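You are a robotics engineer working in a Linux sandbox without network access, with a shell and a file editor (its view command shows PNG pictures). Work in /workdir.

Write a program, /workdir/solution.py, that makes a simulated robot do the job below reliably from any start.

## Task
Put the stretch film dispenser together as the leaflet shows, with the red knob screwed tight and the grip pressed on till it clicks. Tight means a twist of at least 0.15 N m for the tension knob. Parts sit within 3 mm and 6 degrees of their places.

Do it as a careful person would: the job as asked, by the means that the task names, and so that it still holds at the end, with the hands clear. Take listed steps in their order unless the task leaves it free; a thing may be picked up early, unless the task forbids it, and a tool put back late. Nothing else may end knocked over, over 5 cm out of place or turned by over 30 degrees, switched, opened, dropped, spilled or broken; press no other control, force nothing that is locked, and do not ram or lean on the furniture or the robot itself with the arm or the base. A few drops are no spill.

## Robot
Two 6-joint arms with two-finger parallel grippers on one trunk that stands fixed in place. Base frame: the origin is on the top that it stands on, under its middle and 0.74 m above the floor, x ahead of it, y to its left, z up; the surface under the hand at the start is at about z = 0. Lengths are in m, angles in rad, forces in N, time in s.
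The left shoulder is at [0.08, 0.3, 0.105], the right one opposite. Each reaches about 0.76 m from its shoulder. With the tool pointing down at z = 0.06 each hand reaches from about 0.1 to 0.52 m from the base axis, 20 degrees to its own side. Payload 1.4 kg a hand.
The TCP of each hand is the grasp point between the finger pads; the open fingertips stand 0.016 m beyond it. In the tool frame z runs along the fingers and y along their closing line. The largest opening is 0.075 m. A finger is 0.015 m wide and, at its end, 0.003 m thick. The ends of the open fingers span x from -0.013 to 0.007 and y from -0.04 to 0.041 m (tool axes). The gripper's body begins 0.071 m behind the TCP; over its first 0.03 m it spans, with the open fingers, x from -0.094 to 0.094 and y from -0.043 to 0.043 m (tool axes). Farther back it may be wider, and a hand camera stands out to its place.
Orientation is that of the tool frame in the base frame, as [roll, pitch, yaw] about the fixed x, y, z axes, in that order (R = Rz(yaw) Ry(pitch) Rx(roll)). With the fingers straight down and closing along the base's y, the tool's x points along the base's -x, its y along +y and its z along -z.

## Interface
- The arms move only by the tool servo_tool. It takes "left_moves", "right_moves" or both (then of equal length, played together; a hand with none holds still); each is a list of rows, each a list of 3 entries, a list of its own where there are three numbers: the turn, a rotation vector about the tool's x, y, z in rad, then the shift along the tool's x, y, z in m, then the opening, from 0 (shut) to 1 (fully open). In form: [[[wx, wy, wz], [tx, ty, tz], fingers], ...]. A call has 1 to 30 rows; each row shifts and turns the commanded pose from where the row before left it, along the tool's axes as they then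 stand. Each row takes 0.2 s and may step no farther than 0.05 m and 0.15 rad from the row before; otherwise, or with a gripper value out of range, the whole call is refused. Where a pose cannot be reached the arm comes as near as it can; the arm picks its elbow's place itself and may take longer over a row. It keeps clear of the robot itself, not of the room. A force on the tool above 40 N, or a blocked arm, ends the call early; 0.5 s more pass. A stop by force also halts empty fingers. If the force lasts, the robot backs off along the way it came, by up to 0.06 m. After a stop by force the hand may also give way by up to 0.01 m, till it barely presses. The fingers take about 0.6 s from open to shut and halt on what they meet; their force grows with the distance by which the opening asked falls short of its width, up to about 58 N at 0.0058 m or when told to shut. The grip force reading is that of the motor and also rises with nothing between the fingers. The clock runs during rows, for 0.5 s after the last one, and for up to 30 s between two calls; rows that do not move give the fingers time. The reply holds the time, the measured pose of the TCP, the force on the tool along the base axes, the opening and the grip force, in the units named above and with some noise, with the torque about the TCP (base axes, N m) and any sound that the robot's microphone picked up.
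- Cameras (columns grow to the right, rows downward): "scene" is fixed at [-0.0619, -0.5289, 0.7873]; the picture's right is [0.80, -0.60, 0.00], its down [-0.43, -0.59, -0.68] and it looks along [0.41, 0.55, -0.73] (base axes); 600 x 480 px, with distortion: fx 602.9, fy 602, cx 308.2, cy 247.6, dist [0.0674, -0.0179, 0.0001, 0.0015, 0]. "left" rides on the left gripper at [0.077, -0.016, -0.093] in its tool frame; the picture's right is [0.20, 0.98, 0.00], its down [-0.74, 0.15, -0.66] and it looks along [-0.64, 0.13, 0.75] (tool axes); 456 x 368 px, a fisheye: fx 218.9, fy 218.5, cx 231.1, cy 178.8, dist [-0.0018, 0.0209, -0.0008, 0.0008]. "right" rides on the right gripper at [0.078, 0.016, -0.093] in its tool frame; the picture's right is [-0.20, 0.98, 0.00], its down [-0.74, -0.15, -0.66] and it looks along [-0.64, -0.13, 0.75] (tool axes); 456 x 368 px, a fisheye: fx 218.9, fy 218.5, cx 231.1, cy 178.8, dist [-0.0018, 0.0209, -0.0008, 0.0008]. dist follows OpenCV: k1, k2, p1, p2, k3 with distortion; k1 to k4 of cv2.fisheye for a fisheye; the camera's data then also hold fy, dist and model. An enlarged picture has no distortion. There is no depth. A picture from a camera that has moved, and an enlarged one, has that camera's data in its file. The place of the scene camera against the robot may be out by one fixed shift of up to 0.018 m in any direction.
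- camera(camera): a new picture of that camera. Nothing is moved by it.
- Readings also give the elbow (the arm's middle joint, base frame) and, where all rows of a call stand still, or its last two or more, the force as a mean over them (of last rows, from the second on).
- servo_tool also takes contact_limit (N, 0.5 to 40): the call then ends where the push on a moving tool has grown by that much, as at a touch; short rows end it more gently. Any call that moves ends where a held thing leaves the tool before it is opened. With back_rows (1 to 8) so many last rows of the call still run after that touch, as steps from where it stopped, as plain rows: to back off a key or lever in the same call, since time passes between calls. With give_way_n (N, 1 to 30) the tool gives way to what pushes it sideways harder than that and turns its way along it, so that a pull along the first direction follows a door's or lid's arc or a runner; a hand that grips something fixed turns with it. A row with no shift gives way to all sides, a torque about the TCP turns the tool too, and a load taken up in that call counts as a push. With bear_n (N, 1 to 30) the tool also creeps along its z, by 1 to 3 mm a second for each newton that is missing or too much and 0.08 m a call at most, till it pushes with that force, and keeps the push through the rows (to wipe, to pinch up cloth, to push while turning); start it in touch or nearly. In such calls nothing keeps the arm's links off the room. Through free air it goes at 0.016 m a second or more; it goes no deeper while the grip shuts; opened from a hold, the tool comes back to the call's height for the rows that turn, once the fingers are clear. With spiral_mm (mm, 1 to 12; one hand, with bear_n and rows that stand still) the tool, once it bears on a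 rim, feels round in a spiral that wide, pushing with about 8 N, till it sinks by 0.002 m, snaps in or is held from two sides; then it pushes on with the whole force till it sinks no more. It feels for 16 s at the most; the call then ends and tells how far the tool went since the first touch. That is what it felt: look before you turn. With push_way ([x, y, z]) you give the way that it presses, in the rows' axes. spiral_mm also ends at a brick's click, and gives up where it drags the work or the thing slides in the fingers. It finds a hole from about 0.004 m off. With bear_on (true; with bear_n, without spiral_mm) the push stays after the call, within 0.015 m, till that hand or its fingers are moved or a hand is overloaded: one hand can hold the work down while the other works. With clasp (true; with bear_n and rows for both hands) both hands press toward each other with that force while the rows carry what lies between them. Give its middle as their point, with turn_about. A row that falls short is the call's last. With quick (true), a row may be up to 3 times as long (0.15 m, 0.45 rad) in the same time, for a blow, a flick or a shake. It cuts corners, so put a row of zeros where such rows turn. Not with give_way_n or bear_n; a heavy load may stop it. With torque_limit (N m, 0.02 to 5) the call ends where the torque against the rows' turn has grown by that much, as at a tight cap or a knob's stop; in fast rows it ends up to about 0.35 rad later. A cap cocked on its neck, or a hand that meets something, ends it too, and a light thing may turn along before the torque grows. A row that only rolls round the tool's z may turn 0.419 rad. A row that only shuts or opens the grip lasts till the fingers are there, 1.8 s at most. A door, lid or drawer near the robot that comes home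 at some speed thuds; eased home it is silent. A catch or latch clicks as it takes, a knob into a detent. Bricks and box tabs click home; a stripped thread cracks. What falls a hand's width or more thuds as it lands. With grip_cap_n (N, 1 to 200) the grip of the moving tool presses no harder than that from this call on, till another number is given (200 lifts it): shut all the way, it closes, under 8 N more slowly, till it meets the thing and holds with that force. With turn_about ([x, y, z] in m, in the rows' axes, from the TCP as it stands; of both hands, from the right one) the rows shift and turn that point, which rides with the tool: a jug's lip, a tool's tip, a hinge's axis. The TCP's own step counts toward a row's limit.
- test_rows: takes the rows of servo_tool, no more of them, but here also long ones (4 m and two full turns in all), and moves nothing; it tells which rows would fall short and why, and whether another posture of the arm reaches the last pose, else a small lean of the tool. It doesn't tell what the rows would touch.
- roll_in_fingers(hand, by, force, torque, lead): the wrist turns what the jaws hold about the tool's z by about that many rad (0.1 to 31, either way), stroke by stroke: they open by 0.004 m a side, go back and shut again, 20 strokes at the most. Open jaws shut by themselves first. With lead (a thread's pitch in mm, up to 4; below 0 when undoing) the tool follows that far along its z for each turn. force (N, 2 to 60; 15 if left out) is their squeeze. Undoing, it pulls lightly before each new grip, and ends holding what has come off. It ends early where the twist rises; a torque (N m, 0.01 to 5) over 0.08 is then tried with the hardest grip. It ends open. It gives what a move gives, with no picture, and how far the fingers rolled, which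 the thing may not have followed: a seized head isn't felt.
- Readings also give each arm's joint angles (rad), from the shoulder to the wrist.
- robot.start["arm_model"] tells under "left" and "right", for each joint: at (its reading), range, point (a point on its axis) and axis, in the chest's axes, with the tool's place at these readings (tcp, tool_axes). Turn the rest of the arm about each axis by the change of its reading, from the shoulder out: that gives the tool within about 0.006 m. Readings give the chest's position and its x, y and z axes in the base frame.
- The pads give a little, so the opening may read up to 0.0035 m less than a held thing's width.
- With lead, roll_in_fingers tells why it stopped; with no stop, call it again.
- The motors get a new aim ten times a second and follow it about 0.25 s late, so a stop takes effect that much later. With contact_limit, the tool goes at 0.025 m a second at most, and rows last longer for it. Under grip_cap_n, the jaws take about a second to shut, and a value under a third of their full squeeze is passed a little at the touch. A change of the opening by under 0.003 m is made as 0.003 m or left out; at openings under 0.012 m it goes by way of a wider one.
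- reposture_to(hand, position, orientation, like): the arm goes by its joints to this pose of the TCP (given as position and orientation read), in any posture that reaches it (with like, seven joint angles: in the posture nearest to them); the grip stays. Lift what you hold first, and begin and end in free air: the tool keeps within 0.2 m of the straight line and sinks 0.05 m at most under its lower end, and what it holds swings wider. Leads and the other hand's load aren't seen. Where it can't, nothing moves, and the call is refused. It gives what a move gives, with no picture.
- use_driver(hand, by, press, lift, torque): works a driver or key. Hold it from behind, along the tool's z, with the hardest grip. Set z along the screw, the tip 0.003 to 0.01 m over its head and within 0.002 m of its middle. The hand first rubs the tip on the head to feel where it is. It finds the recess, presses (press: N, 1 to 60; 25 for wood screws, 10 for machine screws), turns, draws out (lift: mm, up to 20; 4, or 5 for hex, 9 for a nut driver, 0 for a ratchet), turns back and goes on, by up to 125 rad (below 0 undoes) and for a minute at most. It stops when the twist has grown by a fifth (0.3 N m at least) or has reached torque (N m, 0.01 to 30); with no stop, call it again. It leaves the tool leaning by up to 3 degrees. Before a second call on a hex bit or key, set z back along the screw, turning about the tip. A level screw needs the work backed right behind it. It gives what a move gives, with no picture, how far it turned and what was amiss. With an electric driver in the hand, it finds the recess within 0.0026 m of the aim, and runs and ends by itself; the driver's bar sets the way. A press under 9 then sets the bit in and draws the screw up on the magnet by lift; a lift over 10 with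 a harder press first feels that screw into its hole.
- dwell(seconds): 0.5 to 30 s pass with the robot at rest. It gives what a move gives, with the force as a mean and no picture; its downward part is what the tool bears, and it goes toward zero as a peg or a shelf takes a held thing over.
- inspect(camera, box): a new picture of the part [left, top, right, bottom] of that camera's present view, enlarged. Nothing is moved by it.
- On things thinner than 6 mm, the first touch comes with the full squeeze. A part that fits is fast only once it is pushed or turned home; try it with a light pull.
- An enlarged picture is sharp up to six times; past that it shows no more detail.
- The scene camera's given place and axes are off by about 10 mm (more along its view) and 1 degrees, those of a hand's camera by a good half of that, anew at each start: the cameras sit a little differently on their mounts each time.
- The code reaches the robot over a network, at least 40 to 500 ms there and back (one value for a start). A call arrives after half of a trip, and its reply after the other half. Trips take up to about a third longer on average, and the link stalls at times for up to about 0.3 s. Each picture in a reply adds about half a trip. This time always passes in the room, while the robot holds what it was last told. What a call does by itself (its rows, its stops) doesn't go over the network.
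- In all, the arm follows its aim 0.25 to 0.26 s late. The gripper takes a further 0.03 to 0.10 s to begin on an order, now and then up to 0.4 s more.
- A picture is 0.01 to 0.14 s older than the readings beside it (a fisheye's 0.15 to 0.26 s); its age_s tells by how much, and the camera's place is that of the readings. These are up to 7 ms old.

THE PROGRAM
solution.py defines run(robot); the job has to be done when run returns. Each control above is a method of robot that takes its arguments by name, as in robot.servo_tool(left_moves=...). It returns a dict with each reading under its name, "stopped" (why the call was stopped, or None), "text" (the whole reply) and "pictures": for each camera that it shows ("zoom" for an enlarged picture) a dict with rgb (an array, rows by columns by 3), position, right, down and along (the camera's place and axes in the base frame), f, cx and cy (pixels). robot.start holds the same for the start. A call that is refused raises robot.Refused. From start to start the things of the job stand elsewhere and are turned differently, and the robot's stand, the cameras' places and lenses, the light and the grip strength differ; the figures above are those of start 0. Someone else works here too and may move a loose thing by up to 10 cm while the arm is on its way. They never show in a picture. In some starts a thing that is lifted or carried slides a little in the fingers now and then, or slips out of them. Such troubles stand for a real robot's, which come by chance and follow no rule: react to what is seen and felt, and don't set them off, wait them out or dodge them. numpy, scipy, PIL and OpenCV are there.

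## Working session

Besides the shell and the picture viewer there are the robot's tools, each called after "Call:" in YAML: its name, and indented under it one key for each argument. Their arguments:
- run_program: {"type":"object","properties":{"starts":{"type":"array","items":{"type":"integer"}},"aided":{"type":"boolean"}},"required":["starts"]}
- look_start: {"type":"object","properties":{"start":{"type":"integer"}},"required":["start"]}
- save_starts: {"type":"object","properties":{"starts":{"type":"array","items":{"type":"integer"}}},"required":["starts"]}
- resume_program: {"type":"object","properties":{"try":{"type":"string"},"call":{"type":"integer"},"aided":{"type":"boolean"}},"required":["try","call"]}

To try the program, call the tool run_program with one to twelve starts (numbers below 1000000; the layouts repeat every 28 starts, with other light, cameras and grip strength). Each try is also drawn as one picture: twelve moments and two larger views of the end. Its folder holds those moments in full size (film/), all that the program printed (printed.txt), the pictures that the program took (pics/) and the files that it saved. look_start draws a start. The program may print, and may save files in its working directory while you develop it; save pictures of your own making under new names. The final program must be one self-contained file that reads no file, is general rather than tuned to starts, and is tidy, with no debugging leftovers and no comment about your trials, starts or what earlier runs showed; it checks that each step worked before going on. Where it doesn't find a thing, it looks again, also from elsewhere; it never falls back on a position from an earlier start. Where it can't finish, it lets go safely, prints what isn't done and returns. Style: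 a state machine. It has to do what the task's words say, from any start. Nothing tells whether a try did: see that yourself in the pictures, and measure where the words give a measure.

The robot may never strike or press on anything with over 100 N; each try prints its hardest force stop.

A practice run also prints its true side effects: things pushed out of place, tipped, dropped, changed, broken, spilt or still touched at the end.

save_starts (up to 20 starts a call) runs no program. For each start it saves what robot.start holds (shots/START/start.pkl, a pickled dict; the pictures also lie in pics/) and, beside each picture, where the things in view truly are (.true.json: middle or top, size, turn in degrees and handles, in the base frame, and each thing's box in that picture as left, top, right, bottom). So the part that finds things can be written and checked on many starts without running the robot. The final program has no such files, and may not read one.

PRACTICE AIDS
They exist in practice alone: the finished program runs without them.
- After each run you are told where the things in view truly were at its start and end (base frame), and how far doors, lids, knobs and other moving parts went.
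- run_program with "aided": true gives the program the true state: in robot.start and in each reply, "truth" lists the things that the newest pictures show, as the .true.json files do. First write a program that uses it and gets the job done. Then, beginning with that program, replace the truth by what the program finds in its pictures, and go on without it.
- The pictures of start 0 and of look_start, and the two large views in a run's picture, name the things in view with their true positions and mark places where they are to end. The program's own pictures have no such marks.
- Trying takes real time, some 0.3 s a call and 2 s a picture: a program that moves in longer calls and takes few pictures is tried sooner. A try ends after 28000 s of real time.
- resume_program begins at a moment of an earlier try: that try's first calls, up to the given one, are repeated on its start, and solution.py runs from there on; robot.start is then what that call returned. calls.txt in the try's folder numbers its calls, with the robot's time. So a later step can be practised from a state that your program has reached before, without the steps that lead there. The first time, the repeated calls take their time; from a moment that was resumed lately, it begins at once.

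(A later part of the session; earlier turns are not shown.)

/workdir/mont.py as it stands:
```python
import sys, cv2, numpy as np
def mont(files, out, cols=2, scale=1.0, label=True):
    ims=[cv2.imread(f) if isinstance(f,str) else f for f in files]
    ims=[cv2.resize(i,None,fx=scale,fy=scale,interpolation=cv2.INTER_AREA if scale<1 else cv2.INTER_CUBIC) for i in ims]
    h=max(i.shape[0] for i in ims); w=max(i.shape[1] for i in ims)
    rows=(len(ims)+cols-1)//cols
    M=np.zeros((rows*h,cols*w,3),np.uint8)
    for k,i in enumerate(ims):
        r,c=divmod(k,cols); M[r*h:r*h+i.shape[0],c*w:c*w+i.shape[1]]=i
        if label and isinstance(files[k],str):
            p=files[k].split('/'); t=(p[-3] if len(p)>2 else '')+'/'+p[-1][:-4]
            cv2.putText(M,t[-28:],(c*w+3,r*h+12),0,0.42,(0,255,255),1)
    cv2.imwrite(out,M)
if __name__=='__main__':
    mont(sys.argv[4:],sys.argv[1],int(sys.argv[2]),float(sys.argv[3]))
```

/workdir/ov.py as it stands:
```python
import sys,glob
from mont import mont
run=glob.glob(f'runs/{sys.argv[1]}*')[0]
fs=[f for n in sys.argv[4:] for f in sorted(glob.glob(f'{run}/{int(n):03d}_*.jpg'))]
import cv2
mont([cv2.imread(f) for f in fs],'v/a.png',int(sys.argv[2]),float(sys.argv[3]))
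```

Call:
run_program:
  starts: [67,68,71,72,73,74,75,84,85,86,87,88]

```text
start 67: the program ran to its end; ended at 1221 s after 621 calls; force stops 0; side effects: none; picture: runs/028_start67/film.png
truly, at the start (base frame, m): brake disc middle [0.305, 0.2, 0.017], turned -90.0 degrees; black core plug middle [0.397, 0.371, 0.026], turned 155.0 degrees; stretch film roll middle [0.415, 0.268, 0.062], turned -90.0 degrees; orange core plug middle [0.453, -0.273, 0.027], turned -23.0 degrees; thrust collar middle [0.448, 0.075, 0.017], turned 33.0 degrees; tension knob middle [0.363, -0.245, 0.025], turned 177.0 degrees; rubber grip middle [0.403, -0.367, 0.029], turned -133.0 degrees; orange t-shirt middle [0.604, -0.391, 0.04], its own corners (two of the hem, then the upper outer ends) [[0.56, -0.397, 0.006], [0.605, -0.399, 0.005], [0.658, -0.469, 0.005], [0.591, -0.281, 0.005]], the middle of its top edge [0.65, -0.376, 0.006], 19% lying open; white clothes tub middle [0.606, -0.384, 0.038], turned -90.0 degrees; dispenser frame middle [0.325, 0.065, 0.09], turned -180.0 degrees; grey work board middle [0.325, 0.0, 0.009], turned -90.0 degrees; bundle of card pads middle [0.606, 0.52, 0.014], turned -87.0 degrees; leaflet middle [0.599, 0.03, 0.133], turned -90.0 degrees
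truly, at the end (base frame, m): brake disc middle [0.367, 0.064, 0.024], turned -121.0 degrees; black core plug middle [0.368, 0.065, 0.042], turned 109.0 degrees; stretch film roll middle [0.368, 0.065, 0.085], turned -133.0 degrees; orange core plug middle [0.368, 0.065, 0.129], turned -27.0 degrees; thrust collar middle [0.368, 0.065, 0.148], turned 2.0 degrees; tension knob middle [0.368, 0.064, 0.165], turned 151.0 degrees; rubber grip middle [0.27, 0.066, 0.075], turned -78.0 degrees; orange t-shirt middle [0.604, -0.391, 0.04], its own corners (two of the hem, then the upper outer ends) [[0.56, -0.397, 0.006], [0.605, -0.399, 0.005], [0.658, -0.469, 0.005], [0.591, -0.281, 0.005]], the middle of its top edge [0.65, -0.376, 0.006], 19% lying open; dispenser frame middle [0.326, 0.065, 0.09], turned 179.0 degrees; white clothes tub middle [0.606, -0.384, 0.038], turned -90.0 degrees; bundle of card pads middle [0.606, 0.52, 0.014], turned -87.0 degrees
The dispenser is put together.

start 68: the program ran to its end; ended at 1038 s after 508 calls; force stops 0; side effects: none; picture: runs/028_start68/film.png
truly, at the start (base frame, m): brake disc middle [0.459, 0.012, 0.017], turned 174.0 degrees; black core plug middle [0.325, 0.35, 0.026], turned -90.0 degrees; stretch film roll middle [0.439, 0.303, 0.062], turned 65.0 degrees; orange core plug middle [0.324, -0.209, 0.027], turned -160.0 degrees; thrust collar middle [0.342, 0.004, 0.017], turned -150.0 degrees; tension knob middle [0.314, -0.349, 0.025], turned 165.0 degrees; rubber grip middle [0.438, -0.376, 0.027], turned -28.0 degrees; dispenser frame middle [0.325, 0.115, 0.09], turned -180.0 degrees; orange t-shirt middle [0.604, -0.37, 0.04], its own corners (two of the hem, then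 the upper outer ends) [[0.56, -0.377, 0.006], [0.605, -0.377, 0.005], [0.66, -0.446, 0.005], [0.588, -0.26, 0.005]], the middle of its top edge [0.65, -0.353, 0.006], 19% lying open; white clothes tub middle [0.605, -0.362, 0.038], turned -89.0 degrees; grey work board middle [0.325, 0.05, 0.009], turned -90.0 degrees; leaflet middle [0.599, 0.08, 0.133], turned -90.0 degrees; bundle of card pads middle [0.606, 0.57, 0.014], turned -87.0 degrees
truly, at the end (base frame, m): brake disc middle [0.368, 0.115, 0.024], turned 163.0 degrees; black core plug middle [0.368, 0.115, 0.042], turned -135.0 degrees; stretch film roll middle [0.368, 0.116, 0.085], turned 38.0 degrees; orange core plug middle [0.369, 0.115, 0.129], turned -137.0 degrees; thrust collar middle [0.37, 0.115, 0.148], turned -157.0 degrees; tension knob middle [0.369, 0.115, 0.165], turned -144.0 degrees; rubber grip middle [0.271, 0.115, 0.075], turned -33.0 degrees; dispenser frame middle [0.327, 0.115, 0.09], turned -180.0 degrees; orange t-shirt middle [0.604, -0.37, 0.04], its own corners (two of the hem, then the upper outer ends) [[0.56, -0.377, 0.006], [0.605, -0.377, 0.005], [0.66, -0.446, 0.005], [0.588, -0.26, 0.005]], the middle of its top edge [0.65, -0.353, 0.006], 19% lying open; white clothes tub middle [0.605, -0.362, 0.038], turned -89.0 degrees; grey work board middle [0.326, 0.051, 0.009], turned -90.0 degrees; bundle of card pads middle [0.606, 0.57, 0.014], turned -87.0 degrees
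The dispenser is put together.

start 71: the program ran to its end; ended at 1170 s after 630 calls; force stops 0; side effects: none; picture: runs/028_start71/film.png
truly, at the start (base frame, m): brake disc middle [0.419, 0.202, 0.017], turned -177.0 degrees; black core plug middle [0.381, 0.421, 0.026], turned 126.0 degrees; stretch film roll middle [0.415, 0.275, 0.062], turned -90.0 degrees; orange core plug middle [0.357, -0.27, 0.027], turned 74.0 degrees; thrust collar middle [0.32, 0.003, 0.017], turned -112.0 degrees; tension knob middle [0.39, -0.358, 0.025], turned -146.0 degrees; rubber grip middle [0.457, -0.256, 0.029], turned -122.0 degrees; orange t-shirt middle [0.597, -0.347, 0.04], its own corners (two of the hem, then the upper outer ends) [[0.553, -0.354, 0.006], [0.598, -0.355, 0.005], [0.652, -0.425, 0.005], [0.584, -0.237, 0.005]], the middle of its top edge [0.644, -0.332, 0.006], 19% lying open; white clothes tub middle [0.599, -0.34, 0.038], turned -90.0 degrees; grey work board middle [0.325, 0.05, 0.009], turned -90.0 degrees; bundle of card pads middle [0.606, 0.57, 0.014], turned -87.0 degrees; dispenser frame middle [0.325, 0.115, 0.09], turned -180.0 degrees; leaflet middle [0.599, 0.08, 0.133], turned -90.0 degrees
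truly, at the end (base frame, m): black core plug middle [0.368, 0.116, 0.042], turned 74.0 degrees; stretch film roll middle [0.368, 0.116, 0.085], turned -111.0 degrees; orange core plug middle [0.368, 0.116, 0.129], turned 142.0 degrees; thrust collar middle [0.368, 0.116, 0.148], turned -94.0 degrees; tension knob middle [0.367, 0.115, 0.165], turned -82.0 degrees; rubber grip middle [0.269, 0.116, 0.075], turned -76.0 degrees; dispenser frame middle [0.325, 0.116, 0.09], turned 180.0 degrees; orange t-shirt middle [0.597, -0.347, 0.04], its own corners (two of the hem, then the upper outer ends) [[0.553, -0.354, 0.006], [0.598, -0.355, 0.005], [0.652, -0.425, 0.005], [0.584, -0.237, 0.005]], the middle of its top edge [0.644, -0.332, 0.006], 19% lying open; white clothes tub middle [0.599, -0.34, 0.038], turned -90.0 degrees; grey work board middle [0.325, 0.05, 0.009], turned -90.0 degrees; bundle of card pads middle [0.606, 0.57, 0.014], turned -87.0 degrees
Setback: the stretch film roll is not in the hand
Setback: the orange core plug is not in the hand
Setback: the rod for the rubber grip is not seen
Setback: something is in the way of the right fingers
Setback: something is in the way of the right fingers
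Setback: something is in the way of the right fingers
The dispenser is put together.

start 72: the program ran to its end; ended at 988 s after 559 calls; force stops 0; side effects: none; picture: runs/028_start72/film.png
truly, at the start (base frame, m): brake disc middle [0.382, 0.164, 0.017], turned -111.0 degrees; black core plug middle [0.325, 0.3, 0.026], turned -90.0 degrees; stretch film roll middle [0.407, 0.299, 0.062], turned 160.0 degrees; orange core plug middle [0.374, -0.414, 0.027], turned -70.0 degrees; thrust collar middle [0.468, 0.086, 0.017], turned -61.0 degrees; tension knob middle [0.426, -0.227, 0.025], turned 26.0 degrees; rubber grip middle [0.328, -0.303, 0.029], turned 46.0 degrees; orange t-shirt middle [0.599, -0.401, 0.04], its own corners (two of the hem, then the upper outer ends) [[0.555, -0.407, 0.006], [0.6, -0.408, 0.005], [0.654, -0.478, 0.005], [0.587, -0.29, 0.005]], the middle of its top edge [0.646, -0.385, 0.006], 19% lying open; white clothes tub middle [0.601, -0.393, 0.038], turned -90.0 degrees; dispenser frame middle [0.325, 0.065, 0.09], turned -180.0 degrees; bundle of card pads middle [0.606, 0.52, 0.014], turned -87.0 degrees; grey work board middle [0.325, 0.0, 0.009], turned -90.0 degrees; leaflet middle [0.599, 0.03, 0.133], turned -90.0 degrees
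truly, at the end (base frame, m): brake disc middle [0.367, 0.065, 0.024], turned -134.0 degrees; black core plug middle [0.368, 0.065, 0.042], turned -121.0 degrees; stretch film roll middle [0.368, 0.066, 0.085], turned 122.0 degrees; orange core plug middle [0.368, 0.065, 0.129], turned 16.0 degrees; thrust collar middle [0.368, 0.066, 0.148], turned -26.0 degrees; tension knob middle [0.367, 0.065, 0.165], turned -29.0 degrees; rubber grip middle [0.269, 0.066, 0.075], turned -166.0 degrees; dispenser frame middle [0.325, 0.065, 0.09], turned 180.0 degrees; orange t-shirt middle [0.599, -0.401, 0.04], its own corners (two of the hem, then the upper outer ends) [[0.555, -0.407, 0.006], [0.6, -0.408, 0.005], [0.654, -0.478, 0.005], [0.587, -0.29, 0.005]], the middle of its top edge [0.646, -0.385, 0.006], 19% lying open; white clothes tub middle [0.601, -0.393, 0.038], turned -90.0 degrees; bundle of card pads middle [0.606, 0.52, 0.014], turned -87.0 degrees
The dispenser is put together.

start 73: the program ran to its end; ended at 1064 s after 599 calls; force stops 0; side effects: none; picture: runs/028_start73/film.png
truly, at the start (base frame, m): brake disc middle [0.46, 0.131, 0.017], turned 95.0 degrees; black core plug middle [0.415, 0.367, 0.026], turned -1.0 degrees; stretch film roll middle [0.437, 0.281, 0.062], turned -109.0 degrees; orange core plug middle [0.446, -0.349, 0.027], turned 79.0 degrees; thrust collar middle [0.463, -0.049, 0.017], turned 77.0 degrees; tension knob middle [0.372, -0.18, 0.025], turned 52.0 degrees; rubber grip middle [0.361, -0.335, 0.029], turned -151.0 degrees; dispenser frame middle [0.325, 0.115, 0.09], turned -180.0 degrees; orange t-shirt middle [0.597, -0.347, 0.04], its own corners (two of the hem, then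 the upper outer ends) [[0.553, -0.354, 0.006], [0.598, -0.355, 0.005], [0.652, -0.425, 0.005], [0.584, -0.237, 0.005]], the middle of its top edge [0.644, -0.332, 0.006], 19% lying open; white clothes tub middle [0.599, -0.34, 0.038], turned -90.0 degrees; grey work board middle [0.325, 0.05, 0.009], turned -90.0 degrees; leaflet middle [0.599, 0.08, 0.133], turned -90.0 degrees; bundle of card pads middle [0.606, 0.57, 0.014], turned -87.0 degrees
truly, at the end (base frame, m): black core plug middle [0.367, 0.114, 0.042], turned 26.0 degrees; stretch film roll middle [0.367, 0.114, 0.085], turned -139.0 degrees; orange core plug middle [0.367, 0.114, 0.129], turned 147.0 degrees; thrust collar middle [0.367, 0.114, 0.148], turned 71.0 degrees; tension knob middle [0.367, 0.114, 0.165], turned 34.0 degrees; rubber grip middle [0.269, 0.116, 0.075], turned -134.0 degrees; orange t-shirt middle [0.597, -0.347, 0.04], its own corners (two of the hem, then the upper outer ends) [[0.553, -0.354, 0.006], [0.598, -0.355, 0.005], [0.652, -0.425, 0.005], [0.584, -0.237, 0.005]], the middle of its top edge [0.644, -0.332, 0.006], 19% lying open; dispenser frame middle [0.325, 0.115, 0.09], turned 179.0 degrees; white clothes tub middle [0.599, -0.34, 0.038], turned -90.0 degrees; grey work board middle [0.325, 0.05, 0.009], turned -90.0 degrees
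Setback: the rubber grip is not in the hand
The dispenser is put together.

start 74: the program ran to its end; ended at 988 s after 538 calls; force stops 0; side effects: none; picture: runs/028_start74/film.png
truly, at the start (base frame, m): brake disc middle [0.454, 0.128, 0.017], turned -18.0 degrees; black core plug middle [0.39, 0.392, 0.026], turned 2.0 degrees; stretch film roll middle [0.421, 0.293, 0.062], turned 100.0 degrees; orange core plug middle [0.446, -0.186, 0.027], turned -135.0 degrees; thrust collar middle [0.426, 0.042, 0.017], turned -111.0 degrees; tension knob middle [0.369, -0.179, 0.025], turned 12.0 degrees; rubber grip middle [0.385, -0.324, 0.029], turned -34.0 degrees; dispenser frame middle [0.325, 0.115, 0.09], turned -180.0 degrees; orange t-shirt middle [0.597, -0.347, 0.04], its own corners (two of the hem, then the upper outer ends) [[0.553, -0.354, 0.006], [0.598, -0.355, 0.005], [0.652, -0.425, 0.005], [0.584, -0.237, 0.005]], the middle of its top edge [0.644, -0.332, 0.006], 19% lying open; white clothes tub middle [0.599, -0.34, 0.038], turned -90.0 degrees; grey work board middle [0.325, 0.05, 0.009], turned -90.0 degrees; leaflet middle [0.599, 0.08, 0.133], turned -90.0 degrees; bundle of card pads middle [0.606, 0.57, 0.014], turned -87.0 degrees
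truly, at the end (base frame, m): brake disc middle [0.367, 0.116, 0.024], turned -12.0 degrees; black core plug middle [0.367, 0.115, 0.042], turned -34.0 degrees; stretch film roll middle [0.366, 0.115, 0.085], turned 65.0 degrees; orange core plug middle [0.366, 0.115, 0.129], turned -97.0 degrees; thrust collar middle [0.367, 0.116, 0.148], turned -144.0 degrees; tension knob middle [0.367, 0.115, 0.165], turned -20.0 degrees; rubber grip middle [0.269, 0.116, 0.075], turned -160.0 degrees; dispenser frame middle [0.325, 0.115, 0.09], turned 180.0 degrees; orange t-shirt middle [0.597, -0.347, 0.04], its own corners (two of the hem, then the upper outer ends) [[0.553, -0.354, 0.006], [0.598, -0.355, 0.005], [0.652, -0.425, 0.005], [0.584, -0.237, 0.005]], the middle of its top edge [0.644, -0.332, 0.006], 19% lying open; white clothes tub middle [0.599, -0.34, 0.038], turned -90.0 degrees; grey work board middle [0.325, 0.05, 0.009], turned -90.0 degrees
The dispenser is put together.

start 75: the program ran to its end; ended at 823 s after 475 calls; force stops 0; side effects: none; picture: runs/028_start75/film.png
truly, at the start (base frame, m): brake disc middle [0.305, 0.25, 0.017], turned -90.0 degrees; black core plug middle [0.388, 0.371, 0.026], turned -104.0 degrees; stretch film roll middle [0.415, 0.275, 0.062], turned -90.0 degrees; orange core plug middle [0.371, -0.178, 0.027], turned -176.0 degrees; thrust collar middle [0.433, -0.022, 0.017], turned 139.0 degrees; tension knob middle [0.293, -0.223, 0.025], turned 106.0 degrees; rubber grip middle [0.403, -0.369, 0.028], turned 149.0 degrees; dispenser frame middle [0.325, 0.115, 0.09], turned -180.0 degrees; orange t-shirt middle [0.597, -0.347, 0.04], its own corners (two of the hem, then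 the upper outer ends) [[0.553, -0.354, 0.006], [0.598, -0.355, 0.005], [0.652, -0.425, 0.005], [0.584, -0.237, 0.005]], the middle of its top edge [0.644, -0.332, 0.006], 19% lying open; white clothes tub middle [0.599, -0.34, 0.038], turned -90.0 degrees; grey work board middle [0.325, 0.05, 0.009], turned -90.0 degrees; leaflet middle [0.599, 0.08, 0.133], turned -90.0 degrees; bundle of card pads middle [0.606, 0.57, 0.014], turned -87.0 degrees
truly, at the end (base frame, m): brake disc middle [0.367, 0.115, 0.024], turned -61.0 degrees; black core plug middle [0.368, 0.115, 0.042], turned -88.0 degrees; stretch film roll middle [0.369, 0.115, 0.085], turned -110.0 degrees; orange core plug middle [0.368, 0.115, 0.129], turned -164.0 degrees; thrust collar middle [0.368, 0.114, 0.148], turned 136.0 degrees; tension knob middle [0.368, 0.115, 0.165], turned 95.0 degrees; rubber grip middle [0.27, 0.116, 0.075], turned -107.0 degrees; dispenser frame middle [0.326, 0.115, 0.09], turned 180.0 degrees; orange t-shirt middle [0.597, -0.347, 0.04], its own corners (two of the hem, then the upper outer ends) [[0.553, -0.354, 0.006], [0.598, -0.355, 0.005], [0.652, -0.425, 0.005], [0.584, -0.237, 0.005]], the middle of its top edge [0.644, -0.332, 0.006], 19% lying open; grey work board middle [0.325, 0.05, 0.009], turned -90.0 degrees; white clothes tub middle [0.599, -0.34, 0.038], turned -90.0 degrees; bundle of card pads middle [0.606, 0.57, 0.014], turned -87.0 degrees
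The dispenser is put together.

start 84: the program ran to its end; ended at 1059 s after 536 calls; force stops 0; side effects: none; picture: runs/028_start84/film.png
truly, at the start (base frame, m): brake disc middle [0.428, 0.012, 0.017], turned 66.0 degrees; black core plug middle [0.325, 0.35, 0.026], turned -90.0 degrees; stretch film roll middle [0.42, 0.303, 0.062], turned 77.0 degrees; orange core plug middle [0.46, -0.35, 0.027], turned -67.0 degrees; thrust collar middle [0.298, 0.036, 0.017], turned -39.0 degrees; tension knob middle [0.411, -0.182, 0.025], turned -159.0 degrees; rubber grip middle [0.361, -0.325, 0.029], turned -114.0 degrees; dispenser frame middle [0.325, 0.115, 0.09], turned -180.0 degrees; orange t-shirt middle [0.597, -0.347, 0.04], its own corners (two of the hem, then the upper outer ends) [[0.553, -0.354, 0.006], [0.598, -0.355, 0.005], [0.652, -0.425, 0.005], [0.584, -0.237, 0.005]], the middle of its top edge [0.644, -0.332, 0.006], 19% lying open; white clothes tub middle [0.599, -0.34, 0.038], turned -90.0 degrees; grey work board middle [0.325, 0.05, 0.009], turned -90.0 degrees; leaflet middle [0.599, 0.08, 0.133], turned -90.0 degrees; bundle of card pads middle [0.606, 0.57, 0.014], turned -87.0 degrees
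truly, at the end (base frame, m): brake disc middle [0.367, 0.115, 0.024], turned 125.0 degrees; black core plug middle [0.367, 0.115, 0.042], turned -67.0 degrees; stretch film roll middle [0.368, 0.115, 0.085], turned 53.0 degrees; orange core plug middle [0.367, 0.115, 0.129], turned -10.0 degrees; thrust collar middle [0.367, 0.114, 0.148], turned -121.0 degrees; tension knob middle [0.367, 0.115, 0.165], turned -138.0 degrees; rubber grip middle [0.269, 0.116, 0.075], turned -69.0 degrees; dispenser frame middle [0.325, 0.115, 0.09], turned 179.0 degrees; orange t-shirt middle [0.597, -0.347, 0.04], its own corners (two of the hem, then the upper outer ends) [[0.553, -0.354, 0.006], [0.598, -0.355, 0.005], [0.652, -0.425, 0.005], [0.584, -0.237, 0.005]], the middle of its top edge [0.644, -0.332, 0.006], 19% lying open; white clothes tub middle [0.599, -0.34, 0.038], turned -90.0 degrees; grey work board middle [0.325, 0.05, 0.009], turned -90.0 degrees; bundle of card pads middle [0.606, 0.57, 0.014], turned -87.0 degrees
Setback: the black core plug was not seen where it had been
The dispenser is put together.

start 85: the program ran to its end; ended at 1019 s after 613 calls; force stops 0; side effects: none; picture: runs/028_start85/film.png
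truly, at the start (base frame, m): brake disc middle [0.448, 0.207, 0.017], turned -178.0 degrees; black core plug middle [0.381, 0.43, 0.026], turned -124.0 degrees; stretch film roll middle [0.425, 0.32, 0.062], turned 7.0 degrees; orange core plug middle [0.459, -0.227, 0.027], turned 0.0 degrees; thrust collar middle [0.461, -0.022, 0.017], turned -99.0 degrees; tension knob middle [0.295, -0.28, 0.025], turned 61.0 degrees; rubber grip middle [0.445, -0.493, 0.017], turned -94.0 degrees; orange t-shirt middle [0.602, -0.355, 0.04], its own corners (two of the hem, then the upper outer ends) [[0.558, -0.361, 0.006], [0.603, -0.363, 0.005], [0.657, -0.433, 0.005], [0.589, -0.245, 0.005]], the middle of its top edge [0.649, -0.34, 0.006], 19% lying open; white clothes tub middle [0.604, -0.348, 0.038], turned -90.0 degrees; grey work board middle [0.325, 0.05, 0.009], turned -90.0 degrees; bundle of card pads middle [0.606, 0.57, 0.014], turned -87.0 degrees; dispenser frame middle [0.325, 0.115, 0.09], turned -180.0 degrees; leaflet middle [0.599, 0.08, 0.133], turned -90.0 degrees
truly, at the end (base frame, m): black core plug middle [0.368, 0.115, 0.042], turned 171.0 degrees; stretch film roll middle [0.368, 0.114, 0.085], turned -21.0 degrees; orange core plug middle [0.368, 0.114, 0.129], turned 51.0 degrees; thrust collar middle [0.368, 0.115, 0.148], turned -114.0 degrees; tension knob middle [0.368, 0.114, 0.165], turned 99.0 degrees; rubber grip middle [0.27, 0.116, 0.075], turned 136.0 degrees; dispenser frame middle [0.326, 0.115, 0.09], turned 179.0 degrees; orange t-shirt middle [0.602, -0.355, 0.04], its own corners (two of the hem, then the upper outer ends) [[0.558, -0.361, 0.006], [0.603, -0.363, 0.005], [0.657, -0.433, 0.005], [0.589, -0.245, 0.005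]], the middle of its top edge [0.649, -0.34, 0.006], 19% lying open; white clothes tub middle [0.604, -0.348, 0.038], turned -90.0 degrees; grey work board middle [0.325, 0.05, 0.009], turned -90.0 degrees; bundle of card pads middle [0.606, 0.57, 0.014], turned -87.0 degrees
Setback: the stretch film roll is not in the hand
Setback: the stretch film roll is not in the hand
Setback: the thrust collar is not in the hand
Setback: the thrust collar is not in the hand
Setback: the rubber grip was not seen where it had been
The dispenser is put together.

start 86: the program ran to its end; ended at 912 s after 519 calls; force stops 0; side effects: none; picture: runs/028_start86/film.png
truly, at the start (base frame, m): brake disc middle [0.305, 0.25, 0.017], turned -90.0 degrees; black core plug middle [0.325, 0.35, 0.026], turned -90.0 degrees; stretch film roll middle [0.407, 0.324, 0.062], turned 111.0 degrees; orange core plug middle [0.429, -0.313, 0.027], turned 120.0 degrees; thrust collar middle [0.444, 0.025, 0.017], turned 176.0 degrees; tension knob middle [0.337, -0.356, 0.025], turned -52.0 degrees; rubber grip middle [0.33, -0.197, 0.029], turned -37.0 degrees; dispenser frame middle [0.325, 0.115, 0.09], turned -180.0 degrees; orange t-shirt middle [0.597, -0.347, 0.04], its own corners (two of the hem, then the upper outer ends) [[0.553, -0.354, 0.006], [0.598, -0.355, 0.005], [0.652, -0.425, 0.005], [0.584, -0.237, 0.005]], the middle of its top edge [0.644, -0.332, 0.006], 19% lying open; white clothes tub middle [0.599, -0.34, 0.038], turned -90.0 degrees; grey work board middle [0.325, 0.05, 0.009], turned -90.0 degrees; leaflet middle [0.599, 0.08, 0.133], turned -90.0 degrees; bundle of card pads middle [0.606, 0.57, 0.014], turned -87.0 degrees
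truly, at the end (base frame, m): brake disc middle [0.367, 0.114, 0.024], turned -112.0 degrees; black core plug middle [0.368, 0.115, 0.042], turned -109.0 degrees; stretch film roll middle [0.368, 0.115, 0.085], turned 72.0 degrees; orange core plug middle [0.368, 0.115, 0.129], turned -156.0 degrees; thrust collar middle [0.368, 0.114, 0.148], turned 139.0 degrees; tension knob middle [0.367, 0.114, 0.165], turned -24.0 degrees; rubber grip middle [0.269, 0.116, 0.075], turned -70.0 degrees; dispenser frame middle [0.325, 0.115, 0.09], turned 179.0 degrees; orange t-shirt middle [0.597, -0.347, 0.04], its own corners (two of the hem, then the upper outer ends) [[0.553, -0.354, 0.006], [0.598, -0.355, 0.005], [0.652, -0.425, 0.005], [0.584, -0.237, 0.005]], the middle of its top edge [0.644, -0.332, 0.006], 19% lying open; white clothes tub middle [0.599, -0.34, 0.038], turned -90.0 degrees; grey work board middle [0.325, 0.05, 0.009], turned -90.0 degrees; bundle of card pads middle [0.606, 0.57, 0.014], turned -87.0 degrees
The dispenser is put together.

start 87: the program ran to its end; ended at 983 s after 510 calls; force stops 0; side effects: none; picture: runs/028_start87/film.png
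truly, at the start (base frame, m): brake disc middle [0.377, 0.196, 0.017], turned 172.0 degrees; black core plug middle [0.37, 0.416, 0.026], turned 169.0 degrees; stretch film roll middle [0.404, 0.308, 0.062], turned 161.0 degrees; orange core plug middle [0.455, -0.195, 0.027], turned -23.0 degrees; thrust collar middle [0.384, 0.021, 0.017], turned 50.0 degrees; tension knob middle [0.3, -0.23, 0.025], turned 77.0 degrees; rubber grip middle [0.382, -0.256, 0.029], turned 5.0 degrees; dispenser frame middle [0.325, 0.115, 0.09], turned -180.0 degrees; grey work board middle [0.325, 0.05, 0.009], turned -90.0 degrees; orange t-shirt middle [0.597, -0.347, 0.04], its own corners (two of the hem, then the upper outer ends) [[0.553, -0.354, 0.006], [0.598, -0.355, 0.005], [0.652, -0.425, 0.005], [0.584, -0.237, 0.005]], the middle of its top edge [0.644, -0.332, 0.006], 19% lying open; white clothes tub middle [0.599, -0.34, 0.038], turned -90.0 degrees; leaflet middle [0.599, 0.075, 0.133], turned -90.0 degrees; bundle of card pads middle [0.606, 0.57, 0.014], turned -87.0 degrees
truly, at the end (base frame, m): brake disc middle [0.367, 0.114, 0.024], turned -161.0 degrees; black core plug middle [0.368, 0.114, 0.042], turned 106.0 degrees; stretch film roll middle [0.368, 0.114, 0.085], turned 128.0 degrees; orange core plug middle [0.368, 0.114, 0.129], turned 1.0 degrees; thrust collar middle [0.369, 0.114, 0.148], turned 72.0 degrees; tension knob middle [0.368, 0.114, 0.165], turned 33.0 degrees; rubber grip middle [0.27, 0.116, 0.075], turned -168.0 degrees; dispenser frame middle [0.326, 0.115, 0.09], turned 179.0 degrees; orange t-shirt middle [0.597, -0.347, 0.04], its own corners (two of the hem, then the upper outer ends) [[0.553, -0.354, 0.006], [0.598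, -0.355, 0.005], [0.652, -0.425, 0.005], [0.584, -0.237, 0.005]], the middle of its top edge [0.644, -0.332, 0.006], 19% lying open; grey work board middle [0.325, 0.05, 0.009], turned -90.0 degrees; white clothes tub middle [0.599, -0.34, 0.038], turned -90.0 degrees; bundle of card pads middle [0.606, 0.57, 0.014], turned -87.0 degrees
The dispenser is put together.

start 88: the program ran to its end; ended at 893 s after 510 calls; force stops 0; side effects: none; picture: runs/028_start88/film.png
truly, at the start (base frame, m): brake disc middle [0.405, 0.035, 0.017], turned -71.0 degrees; black core plug middle [0.325, 0.35, 0.026], turned -90.0 degrees; stretch film roll middle [0.443, 0.316, 0.062], turned 26.0 degrees; orange core plug middle [0.449, -0.182, 0.027], turned -132.0 degrees; thrust collar middle [0.339, 0.014, 0.017], turned -127.0 degrees; tension knob middle [0.42, -0.331, 0.025], turned -180.0 degrees; rubber grip middle [0.312, -0.291, 0.029], turned 15.0 degrees; dispenser frame middle [0.325, 0.115, 0.09], turned -180.0 degrees; orange t-shirt middle [0.597, -0.347, 0.04], its own corners (two of the hem, then the upper outer ends) [[0.553, -0.354, 0.006], [0.598, -0.355, 0.005], [0.652, -0.425, 0.005], [0.584, -0.237, 0.005]], the middle of its top edge [0.644, -0.332, 0.006], 19% lying open; white clothes tub middle [0.599, -0.34, 0.038], turned -90.0 degrees; grey work board middle [0.325, 0.05, 0.009], turned -90.0 degrees; leaflet middle [0.599, 0.08, 0.133], turned -90.0 degrees; bundle of card pads middle [0.606, 0.57, 0.014], turned -87.0 degrees
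truly, at the end (base frame, m): brake disc middle [0.368, 0.114, 0.024], turned 11.0 degrees; black core plug middle [0.367, 0.115, 0.042], turned -136.0 degrees; stretch film roll middle [0.367, 0.114, 0.085], turned -14.0 degrees; orange core plug middle [0.367, 0.114, 0.129], turned -49.0 degrees; thrust collar middle [0.367, 0.114, 0.148], turned -127.0 degrees; tension knob middle [0.367, 0.114, 0.165], turned -146.0 degrees; rubber grip middle [0.269, 0.116, 0.075], turned -168.0 degrees; dispenser frame middle [0.325, 0.115, 0.09], turned 179.0 degrees; orange t-shirt middle [0.597, -0.347, 0.04], its own corners (two of the hem, then the upper outer ends) [[0.553, -0.354, 0.006], [0.598, -0.355, 0.005], [0.652, -0.425, 0.005], [0.584, -0.237, 0.005]], the middle of its top edge [0.644, -0.332, 0.006], 19% lying open; white clothes tub middle [0.599, -0.34, 0.038], turned -90.0 degrees; grey work board middle [0.325, 0.05, 0.009], turned -90.0 degrees; bundle of card pads middle [0.606, 0.57, 0.014], turned -87.0 degrees
The dispenser is put together.
```

```bash
cd /workdir; python3 sm.py 028 | cut -c1-900; cat fn.sh
```

```text
028_start67 S@41 bra@59 bla@97 str@137 > str@155 ora@210 > ora@231 thr@268 ten@302 > ten@322 rub@559 w P #616snap | strokes 32 END calls 621 cpu 95.502780152
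028_start68 S@36 bra@56 bla@99 str@138 ora@198 thr@239 ten@273 > ten@292 rub@445 no:468_see_frame w w P #503snap | strokes 18 END calls 508 cpu 76.134402847
028_start71 S@38 bra@58 > bra@75 bla@113 str@150 STOP#161 [the stretch film roll is not in the hand] R S@161 str@164 ora@218 > STOP#234 [the orange core plug is not in the hand] R S@234 ora@240 ora@245 thr@280 ten@314 > ten@335 rub@484 no:505_see_frame no:506_see_rod no:511_see_frame no:512_see_rod no:517_see_frame no:518_see_rod [the rod for the rubber grip is not seen] R > no:527_see_loose no:529_see_loose no:530_see_loose no:531_see_loose S@531 rub@543 rub@546 [something is in the way of the right fingers] R rub@552 [something is in the way of the right fingers] R rub@558 [something is in the way of the right fingers] R rub@564 w w P #625snap | strokes 18 END calls 630 cpu 130.32261504
028_start72 S@42 bra@61 bla@100 str@139 ora@192 no:196_see_loose > ora@212 thr@247 ten@279 > ten@299 rub@498 P #554snap | strokes 26 END calls 559 cpu 87.13278344
028_start73 S@38 bra@56 bla@93 str@133 ora@188 no:192_see_loose > ora@208 thr@244 ten@278 > ten@295 rub@508 rub@511 STOP#523 [the rubber grip is not in the hand] R S@523 rub@535 rub@538 P #594snap | strokes 28 END calls 599 cpu 97.050116513
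028_start74 S@36 bra@55 bla@93 str@131 > str@151 ora@206 > ora@226 thr@261 ten@293 > ten@311 rub@474 rub@477 w P #533snap | strokes 20 END calls 538 cpu 83.139107833
028_start75 S@38 bra@55 bra@57 bla@95 str@135 ora@190 thr@227 ten@261 rub@413 rub@416 w P #470snap | strokes 18 END calls 475 cpu 66.501910524
028_start84 S@38 bra@56 bla@94 no:100_see_loose [the black core plug was not seen where it had been] R bla@103 str@142 ora@197 ora@200 no:203_see_loose > ora@219 thr@257 ten@297 > ten@316 rub@466 rub@469 no:490_see_frame w w P #531snap | strokes 18 END calls 536 cpu 88.23238685
028_start85 S@40 bra@65 bla@103 str@143 STOP#155 [the stretch film roll is not in the hand] R S@155 str@158 STOP#170 [the stretch film roll is not in the hand] R S@170 str@173 ora@233 > ora@252 ora@255 ora@257 thr@293 [the thrust collar is not in the hand] R S@303 thr@308 STOP#320 [the thrust collar is not in the hand] R S@320 thr@325 ten@358 > ten@377 rub@530 no:533_see_loose no:536_see_loose no:537_see_loose [the rubber grip was not seen where it had been] R S@537 rub@553 P #608snap | strokes 18 END calls 613 cpu 114.44454599
028_start86 S@36 bra@56 bla@93 str@133 ora@186 no:191_see_loose > ora@207 thr@243 ten@276 > ten@295 rub@446 w w P #514snap | strokes 18 END calls 519 cpu 83.134139407
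028_start87 S@38 bra@60 bla@96 str@136 > str@155 ora@210 > ora@230 thr@264 ten@298 rub@447 rub@450 w w P #505snap | strokes 18 END calls 510 cpu 75.771004579
028_start88 S@36 bra@56 bla@93 str@131 ora@186 > ora@206 thr@241 ten@275 no:279_see_loose > ten@295 rub@448 rub@451 w w P #505snap | strokes 18 END calls 510 cpu 78.975335624
f () 
{ 
    awk -v a=$2 -v b=$3 '{ if (match($0,/^ #[0-9]+/)) n=substr($0,3,RLENGTH-2)+0; else if (match($0,/^[0-9]+_/)) n=substr($0,1,RLENGTH-1)+0; if (n>=a && n<=b) print }' runs/$1/log.txt | sed -E "s/ +/ /g; s/\['head pan[^']*'\]//" | grep -vE "${4:-XXXX}" | cut -c1-175
}
```

```bash
cd /workdir && . ./fn.sh; f 028_start71 496 570 "miss|XXXX" | head -90; python3 ov.py 028_start71 4 0.8 505 506 527 529 545 548 549 554
```

```text
496_see_load ok 0.87 n157 right rubber grip held [-48.5 -0.5 49.3] axis [47.7 0. ]
== bring rubber grip right call 496 cpu 84
 #497 936.8s r travel<bring n30 [263.3 52.1 213.4] F [-0.8, -0.6, -1.9] Tz -0.04 w 0.0274 9.4 
 #498 937.8s r travel<bring n1 [263.2 52.1 213.4] F [-0.6, -0.5, -1.0] Tz 0.01 w 0.0274 9.4 
499_see_load ok 0.87 n156 right rubber grip held [-48.6 -0.5 49.2] axis [47.8 0.1]
== thread rubber grip right call 499 cpu 85
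 #500 940.4s r travel<thread n7 [277.8 111.6 215.5] F [-4.2, -3.0, -2.9] Tz 0.01 w 0.0274 9.3 
501_see_load ok 0.86 n155 right rubber grip held [-48.6 -0.4 49.2] axis [47.8 0. ]
 #502 943.2s r line<line n4 [279. 113.1 198.9] F [6.6, 2.8, 1.2] Tz 0.04 w 0.0274 8.8 
504_see_load ok 0.86 n154 right rubber grip held [-48.6 -0.4 49.2] axis [47.8 0. ]
505_see_frame NO 0.56 n115 right shift at tip [-0.5 -1.1 -0.1] tilt [-0.1 -0.8]
506_see_rod NO 0.00 n0 right shift at tip [-2.6 -8.6 -0. ]
507_see_frame ok 0.64 n162 left shift at tip [ 0.2 6. -3.6] tilt [ 0.4 -0.5]
see_from_side no view
 fused [-55.4 1. 121.3] [0.2 0.3] middle [-55.2 1.3 176.2]
 #508 947.8s r line<line n2 [278.7 112.2 198.8] F [1.6, 0.1, -0.7] Tz 0.0 w 0.0274 9.2 
510_see_load ok 0.86 n155 right rubber grip held [-48.6 -0.4 49.2] axis [47.8 0. ]
511_see_frame NO 0.58 n118 right shift at tip [-1. -2.1 2.9] tilt [ 0.1 -0.8]
512_see_rod NO 0.00 n0 right shift at tip [-3.2 -8.4 -0. ]
513_see_frame ok 0.63 n158 left shift at tip [ 0.4 5.7 -4.1] tilt [ 0.4 -0.5]
see_from_side no view
 fused [-55.7 0.5 121.9] [0. 0.1] middle [-55.7 0.5 176.9]
 #514 952.7s r line<line n2 [278.5 111.9 199.6] F [0.1, 0.8, -0.3] Tz 0.04 w 0.0274 8.7 
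516_see_load ok 0.86 n155 right rubber grip held [-48.6 -0.4 49.2] axis [47.8 0. ]
517_see_frame NO 0.55 n113 right shift at tip [ 0. -1.5 -0.4] tilt [-0. -0.9]
518_see_rod NO 0.00 n0 right shift at tip [-3.5 -8.3 -0. ]
519_see_frame ok 0.66 n165 left shift at tip [-0.2 5.7 -3.8] tilt [ 0.4 -0.6]
see_from_side no view
 fused [-55.9 0.3 122.7] [-0. -0.] middle [-55.9 0.3 177.7]
!! Setback: the rod for the rubber grip is not seen
== recover rubber grip right call 519 cpu 89
== relay rubber grip right call 519 cpu 89
 #520 966.8s r travel<relay n30 [ 135.2 -108.3 158. ] F [1.0, 1.2, -0.2] Tz 0.0 w 0.0274 8.8 
 #521 969.7s r travel<relay n11 [ 151.8 -150.2 72.2] F [-1.3, 0.2, 0.2] Tz -0.02 w 0.0274 9.0 
522_see_load ok 0.87 n156 right rubber grip held [-48.6 -0.4 49.2] axis [47.8 0. ]
 #523 971.9s r line<line n5 [ 152.3 -150.7 40.5] F [-1.6, -1.2, 0.0] Tz -0.02 w 0.0274 8.5 
 #524 973.3s r line<line n3 [ 152.1 -151.6 30.9] F [-0.5, -0.3, 1.8] Tz 0.02 w 0.0274 8.6 
 #525 975.0s r open<relay n2 [ 152. -151.4 30.7] F [0.1, 0.8, 1.2] Tz 0.01 w 0.0535 0.2 
 #526 976.8s r line<line n5 [ 152.4 -152. 69.4] F [0.3, -0.2, -0.2] Tz 0.03 w 0.0535 0.0 
527_see_loose NO 0.65 n160 right rubber grip [ 207. -134.5 38.3] shift [-9.4 -0.7 7.9] lean 104 h -176
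529_see_loose NO 0.33 n53 right rubber grip [ 116. -139.7 9.2] shift [-53.7 -6.7 -21.3] lean 5 h 22
530_see_loose NO 0.96 n92 right rubber grip [518.8 -87.2 119.5] shift [-63.5 42.5 89.1] lean 177 h 174
531_see_loose NO 0.20 n27 right rubber grip [ 94.4 -225.2 123.8] shift [-13.5 5.3 93.3] lean 178 h -119
== choose rubber grip right call 531 cpu 101
== survey rubber grip right call 531 cpu 101
 #532 993.5s r travel<park n30 [ 276. -316.6 207.3] F [0.1, 0.4, -1.6] Tz -0.04 w 0.0535 0.0 
 #533 996.3s r travel<park n10 [ 264.8 -401.9 254.6] F [-0.4, 0.3, -1.0] Tz -0.04 w 0.0535 0.0 
 #534 998.2s l travel<lookouts n6 [324. 330.7 237.5] F [0.0, -0.8, 0.7] Tz 0.04 w 0.0745 0.1 
536_see_loose NO 0.14 n24 left rubber grip [163.5 490.4 30.1] shift [ 4.4 2.4 -0.3] lean 91 h 92
537_see_loose NO 0.08 n12 left rubber grip [266.3 127.1 29. ] shift [-81. 68.4 -93. ] lean 91 h -36
538_see_loose NO 0.49 n109 left rubber grip [119.8 464.4 23.6] shift [-50.1 -43.4 -98.4] lean 88 h 1
539_see_loose NO 0.02 n2 left rubber grip [385.5 24. 12. ] shift [-28.6 41.6 -18.5] lean 1 h 32
 #540 1007.5s l travel<lookouts n9 [268.8 135.3 238.1] F [2.0, -1.8, 2.8] Tz 0.06 w 0.0745 0.0 
542_see_loose NO 0.27 n34 left rubber grip [294.2 444. 31.6] shift [-46.3 3.6 1.2] lean 90 h 1
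543_see_loose ok 0.77 n103 left rubber grip [ 213.2 -155.4 26.7] shift [-4.4 -9.5 -3.8] lean 91 h 167
== choose rubber grip left call 543 cpu 108
== pick rubber grip left call 543 cpu 108
 #544 1013.9s l travel<park n13 [288.7 389. 263.2] F [0.0, -0.1, 0.2] Tz -0.03 w 0.0745 0.1 
 #545 1020.7s r travel<pick n30 [ 155.7 -154.8 112.4] F [1.9, 1.3, 1.5] Tz 0.03 w 0.0535 0.0 
546_see_loose ok 0.88 n154 right rubber grip [ 206.4 -131. 31.9] shift [-6.8 24.4 5.2] lean 101 h -175
== choose rubber grip right call 546 cpu 110
== pick rubber grip right call 546 cpu 110
 #547 1025.5s r travel<pick n9 [ 151. -148.3 115.6] F [0.7, 1.6, 1.1] Tz 0.03 w 0.0535 0.1 
548_see_loose ok 0.88 n178 right rubber grip [ 207.1 -132. 32.1] shift [ 0.8 -1. 0.2] lean 101 h -176
 #549 1029.3s r line<line n5 [ 152.1 -149.4 74.8] F [-0.1, 0.7, -0.1] Tz -0.02 w 0.0535 0.0 
550_see_loose ok 0.91 n183 right rubber grip [ 207.5 -131.7 32.9] shift [0.3 0.3 0.8] lean 101 h -176
 #551 1032.6s r line<line n6 [ 152.3 -148.1 44.2] F [-0.7, 0.0, 1.6] Tz -0.04 w 0.0535 0.0 
 #552 1034.6s r retrace<come_down n6 [ 152.1 -149.9 91.1] F [0.6, -0.5, 0.3] Tz 0.03 w 0.0535 0.0 
!! Setback: something is in the way of the right fingers
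== recover rubber grip right call 552 cpu 113
== choose rubber grip right call 552 cpu 113
== pick rubber grip right call 552 cpu 113
 #553 1036.1s r travel<pick n3 [ 152.1 -148.6 116.8] F [0.2, -0.6, -1.1] Tz 0.02 w 0.0535 0.1 
554_see_loose ok 0.89 n179 right rubber grip [ 207.1 -133.2 31.8] shift [-0.4 -1.4 -1.1] lean 101 h -176
 #555 1040.3s r line<line n5 [ 151.7 -149.1 77.4] F [-1.6, 0.2, 1.5] Tz 0.0 w 0.0535 0.0 
556_see_loose ok 0.92 n183 right rubber grip [ 207.2 -131.5 32.8] shift [0.2 1.7 1. ] lean 101 h -176
 #557 1044.0s r line<line n6 [ 151.4 -148.8 43.1] F [1.1, 1.4, 1.3] Tz 0.04 w 0.0535 0.0 
 #558 1046.1s r retrace<come_down n7 [ 151.7 -149.4 93.1] F [-0.3, -0.2, -0.1] Tz 0.02 w 0.0535 0.1 
!! Setback: something is in the way of the right fingers
== recover rubber grip right call 558 cpu 117
== choose rubber grip right call 558 cpu 117
== pick rubber grip right call 558 cpu 117
 #559 1048.3s r travel<pick n6 [ 152. -147.2 117.7] F [0.9, -0.7, -0.9] Tz 0.01 w 0.0535 0.1 
560_see_loose ok 0.88 n176 right rubber grip [ 206.7 -133.1 30.4] shift [-0.5 -1.6 -2.4] lean 100 h -176
 #561 1052.0s r line<line n5 [ 151.3 -147.6 75.6] F [-0.4, 0.7, 1.2] Tz -0.05 w 0.0535 0.1 
562_see_loose ok 0.90 n180 right rubber grip [ 206.2 -131.4 31. ] shift [-0.5 1.8 0.6] lean 100 h -176
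 #563 1054.9s r line<line n6 [ 152.2 -148.2 60.8] F [-0.9, 0.6, 0.6] Tz -0.03 w 0.0535 0.1 
 #564 1056.9s r retrace<come_down n6 [ 152.1 -149.6 109.2] F [-0.3, -0.4, -0.1] Tz 0.06 w 0.0535 0.1 
!! Setback: something is in the way of the right fingers
== recover rubber grip right call 564 cpu 120
```

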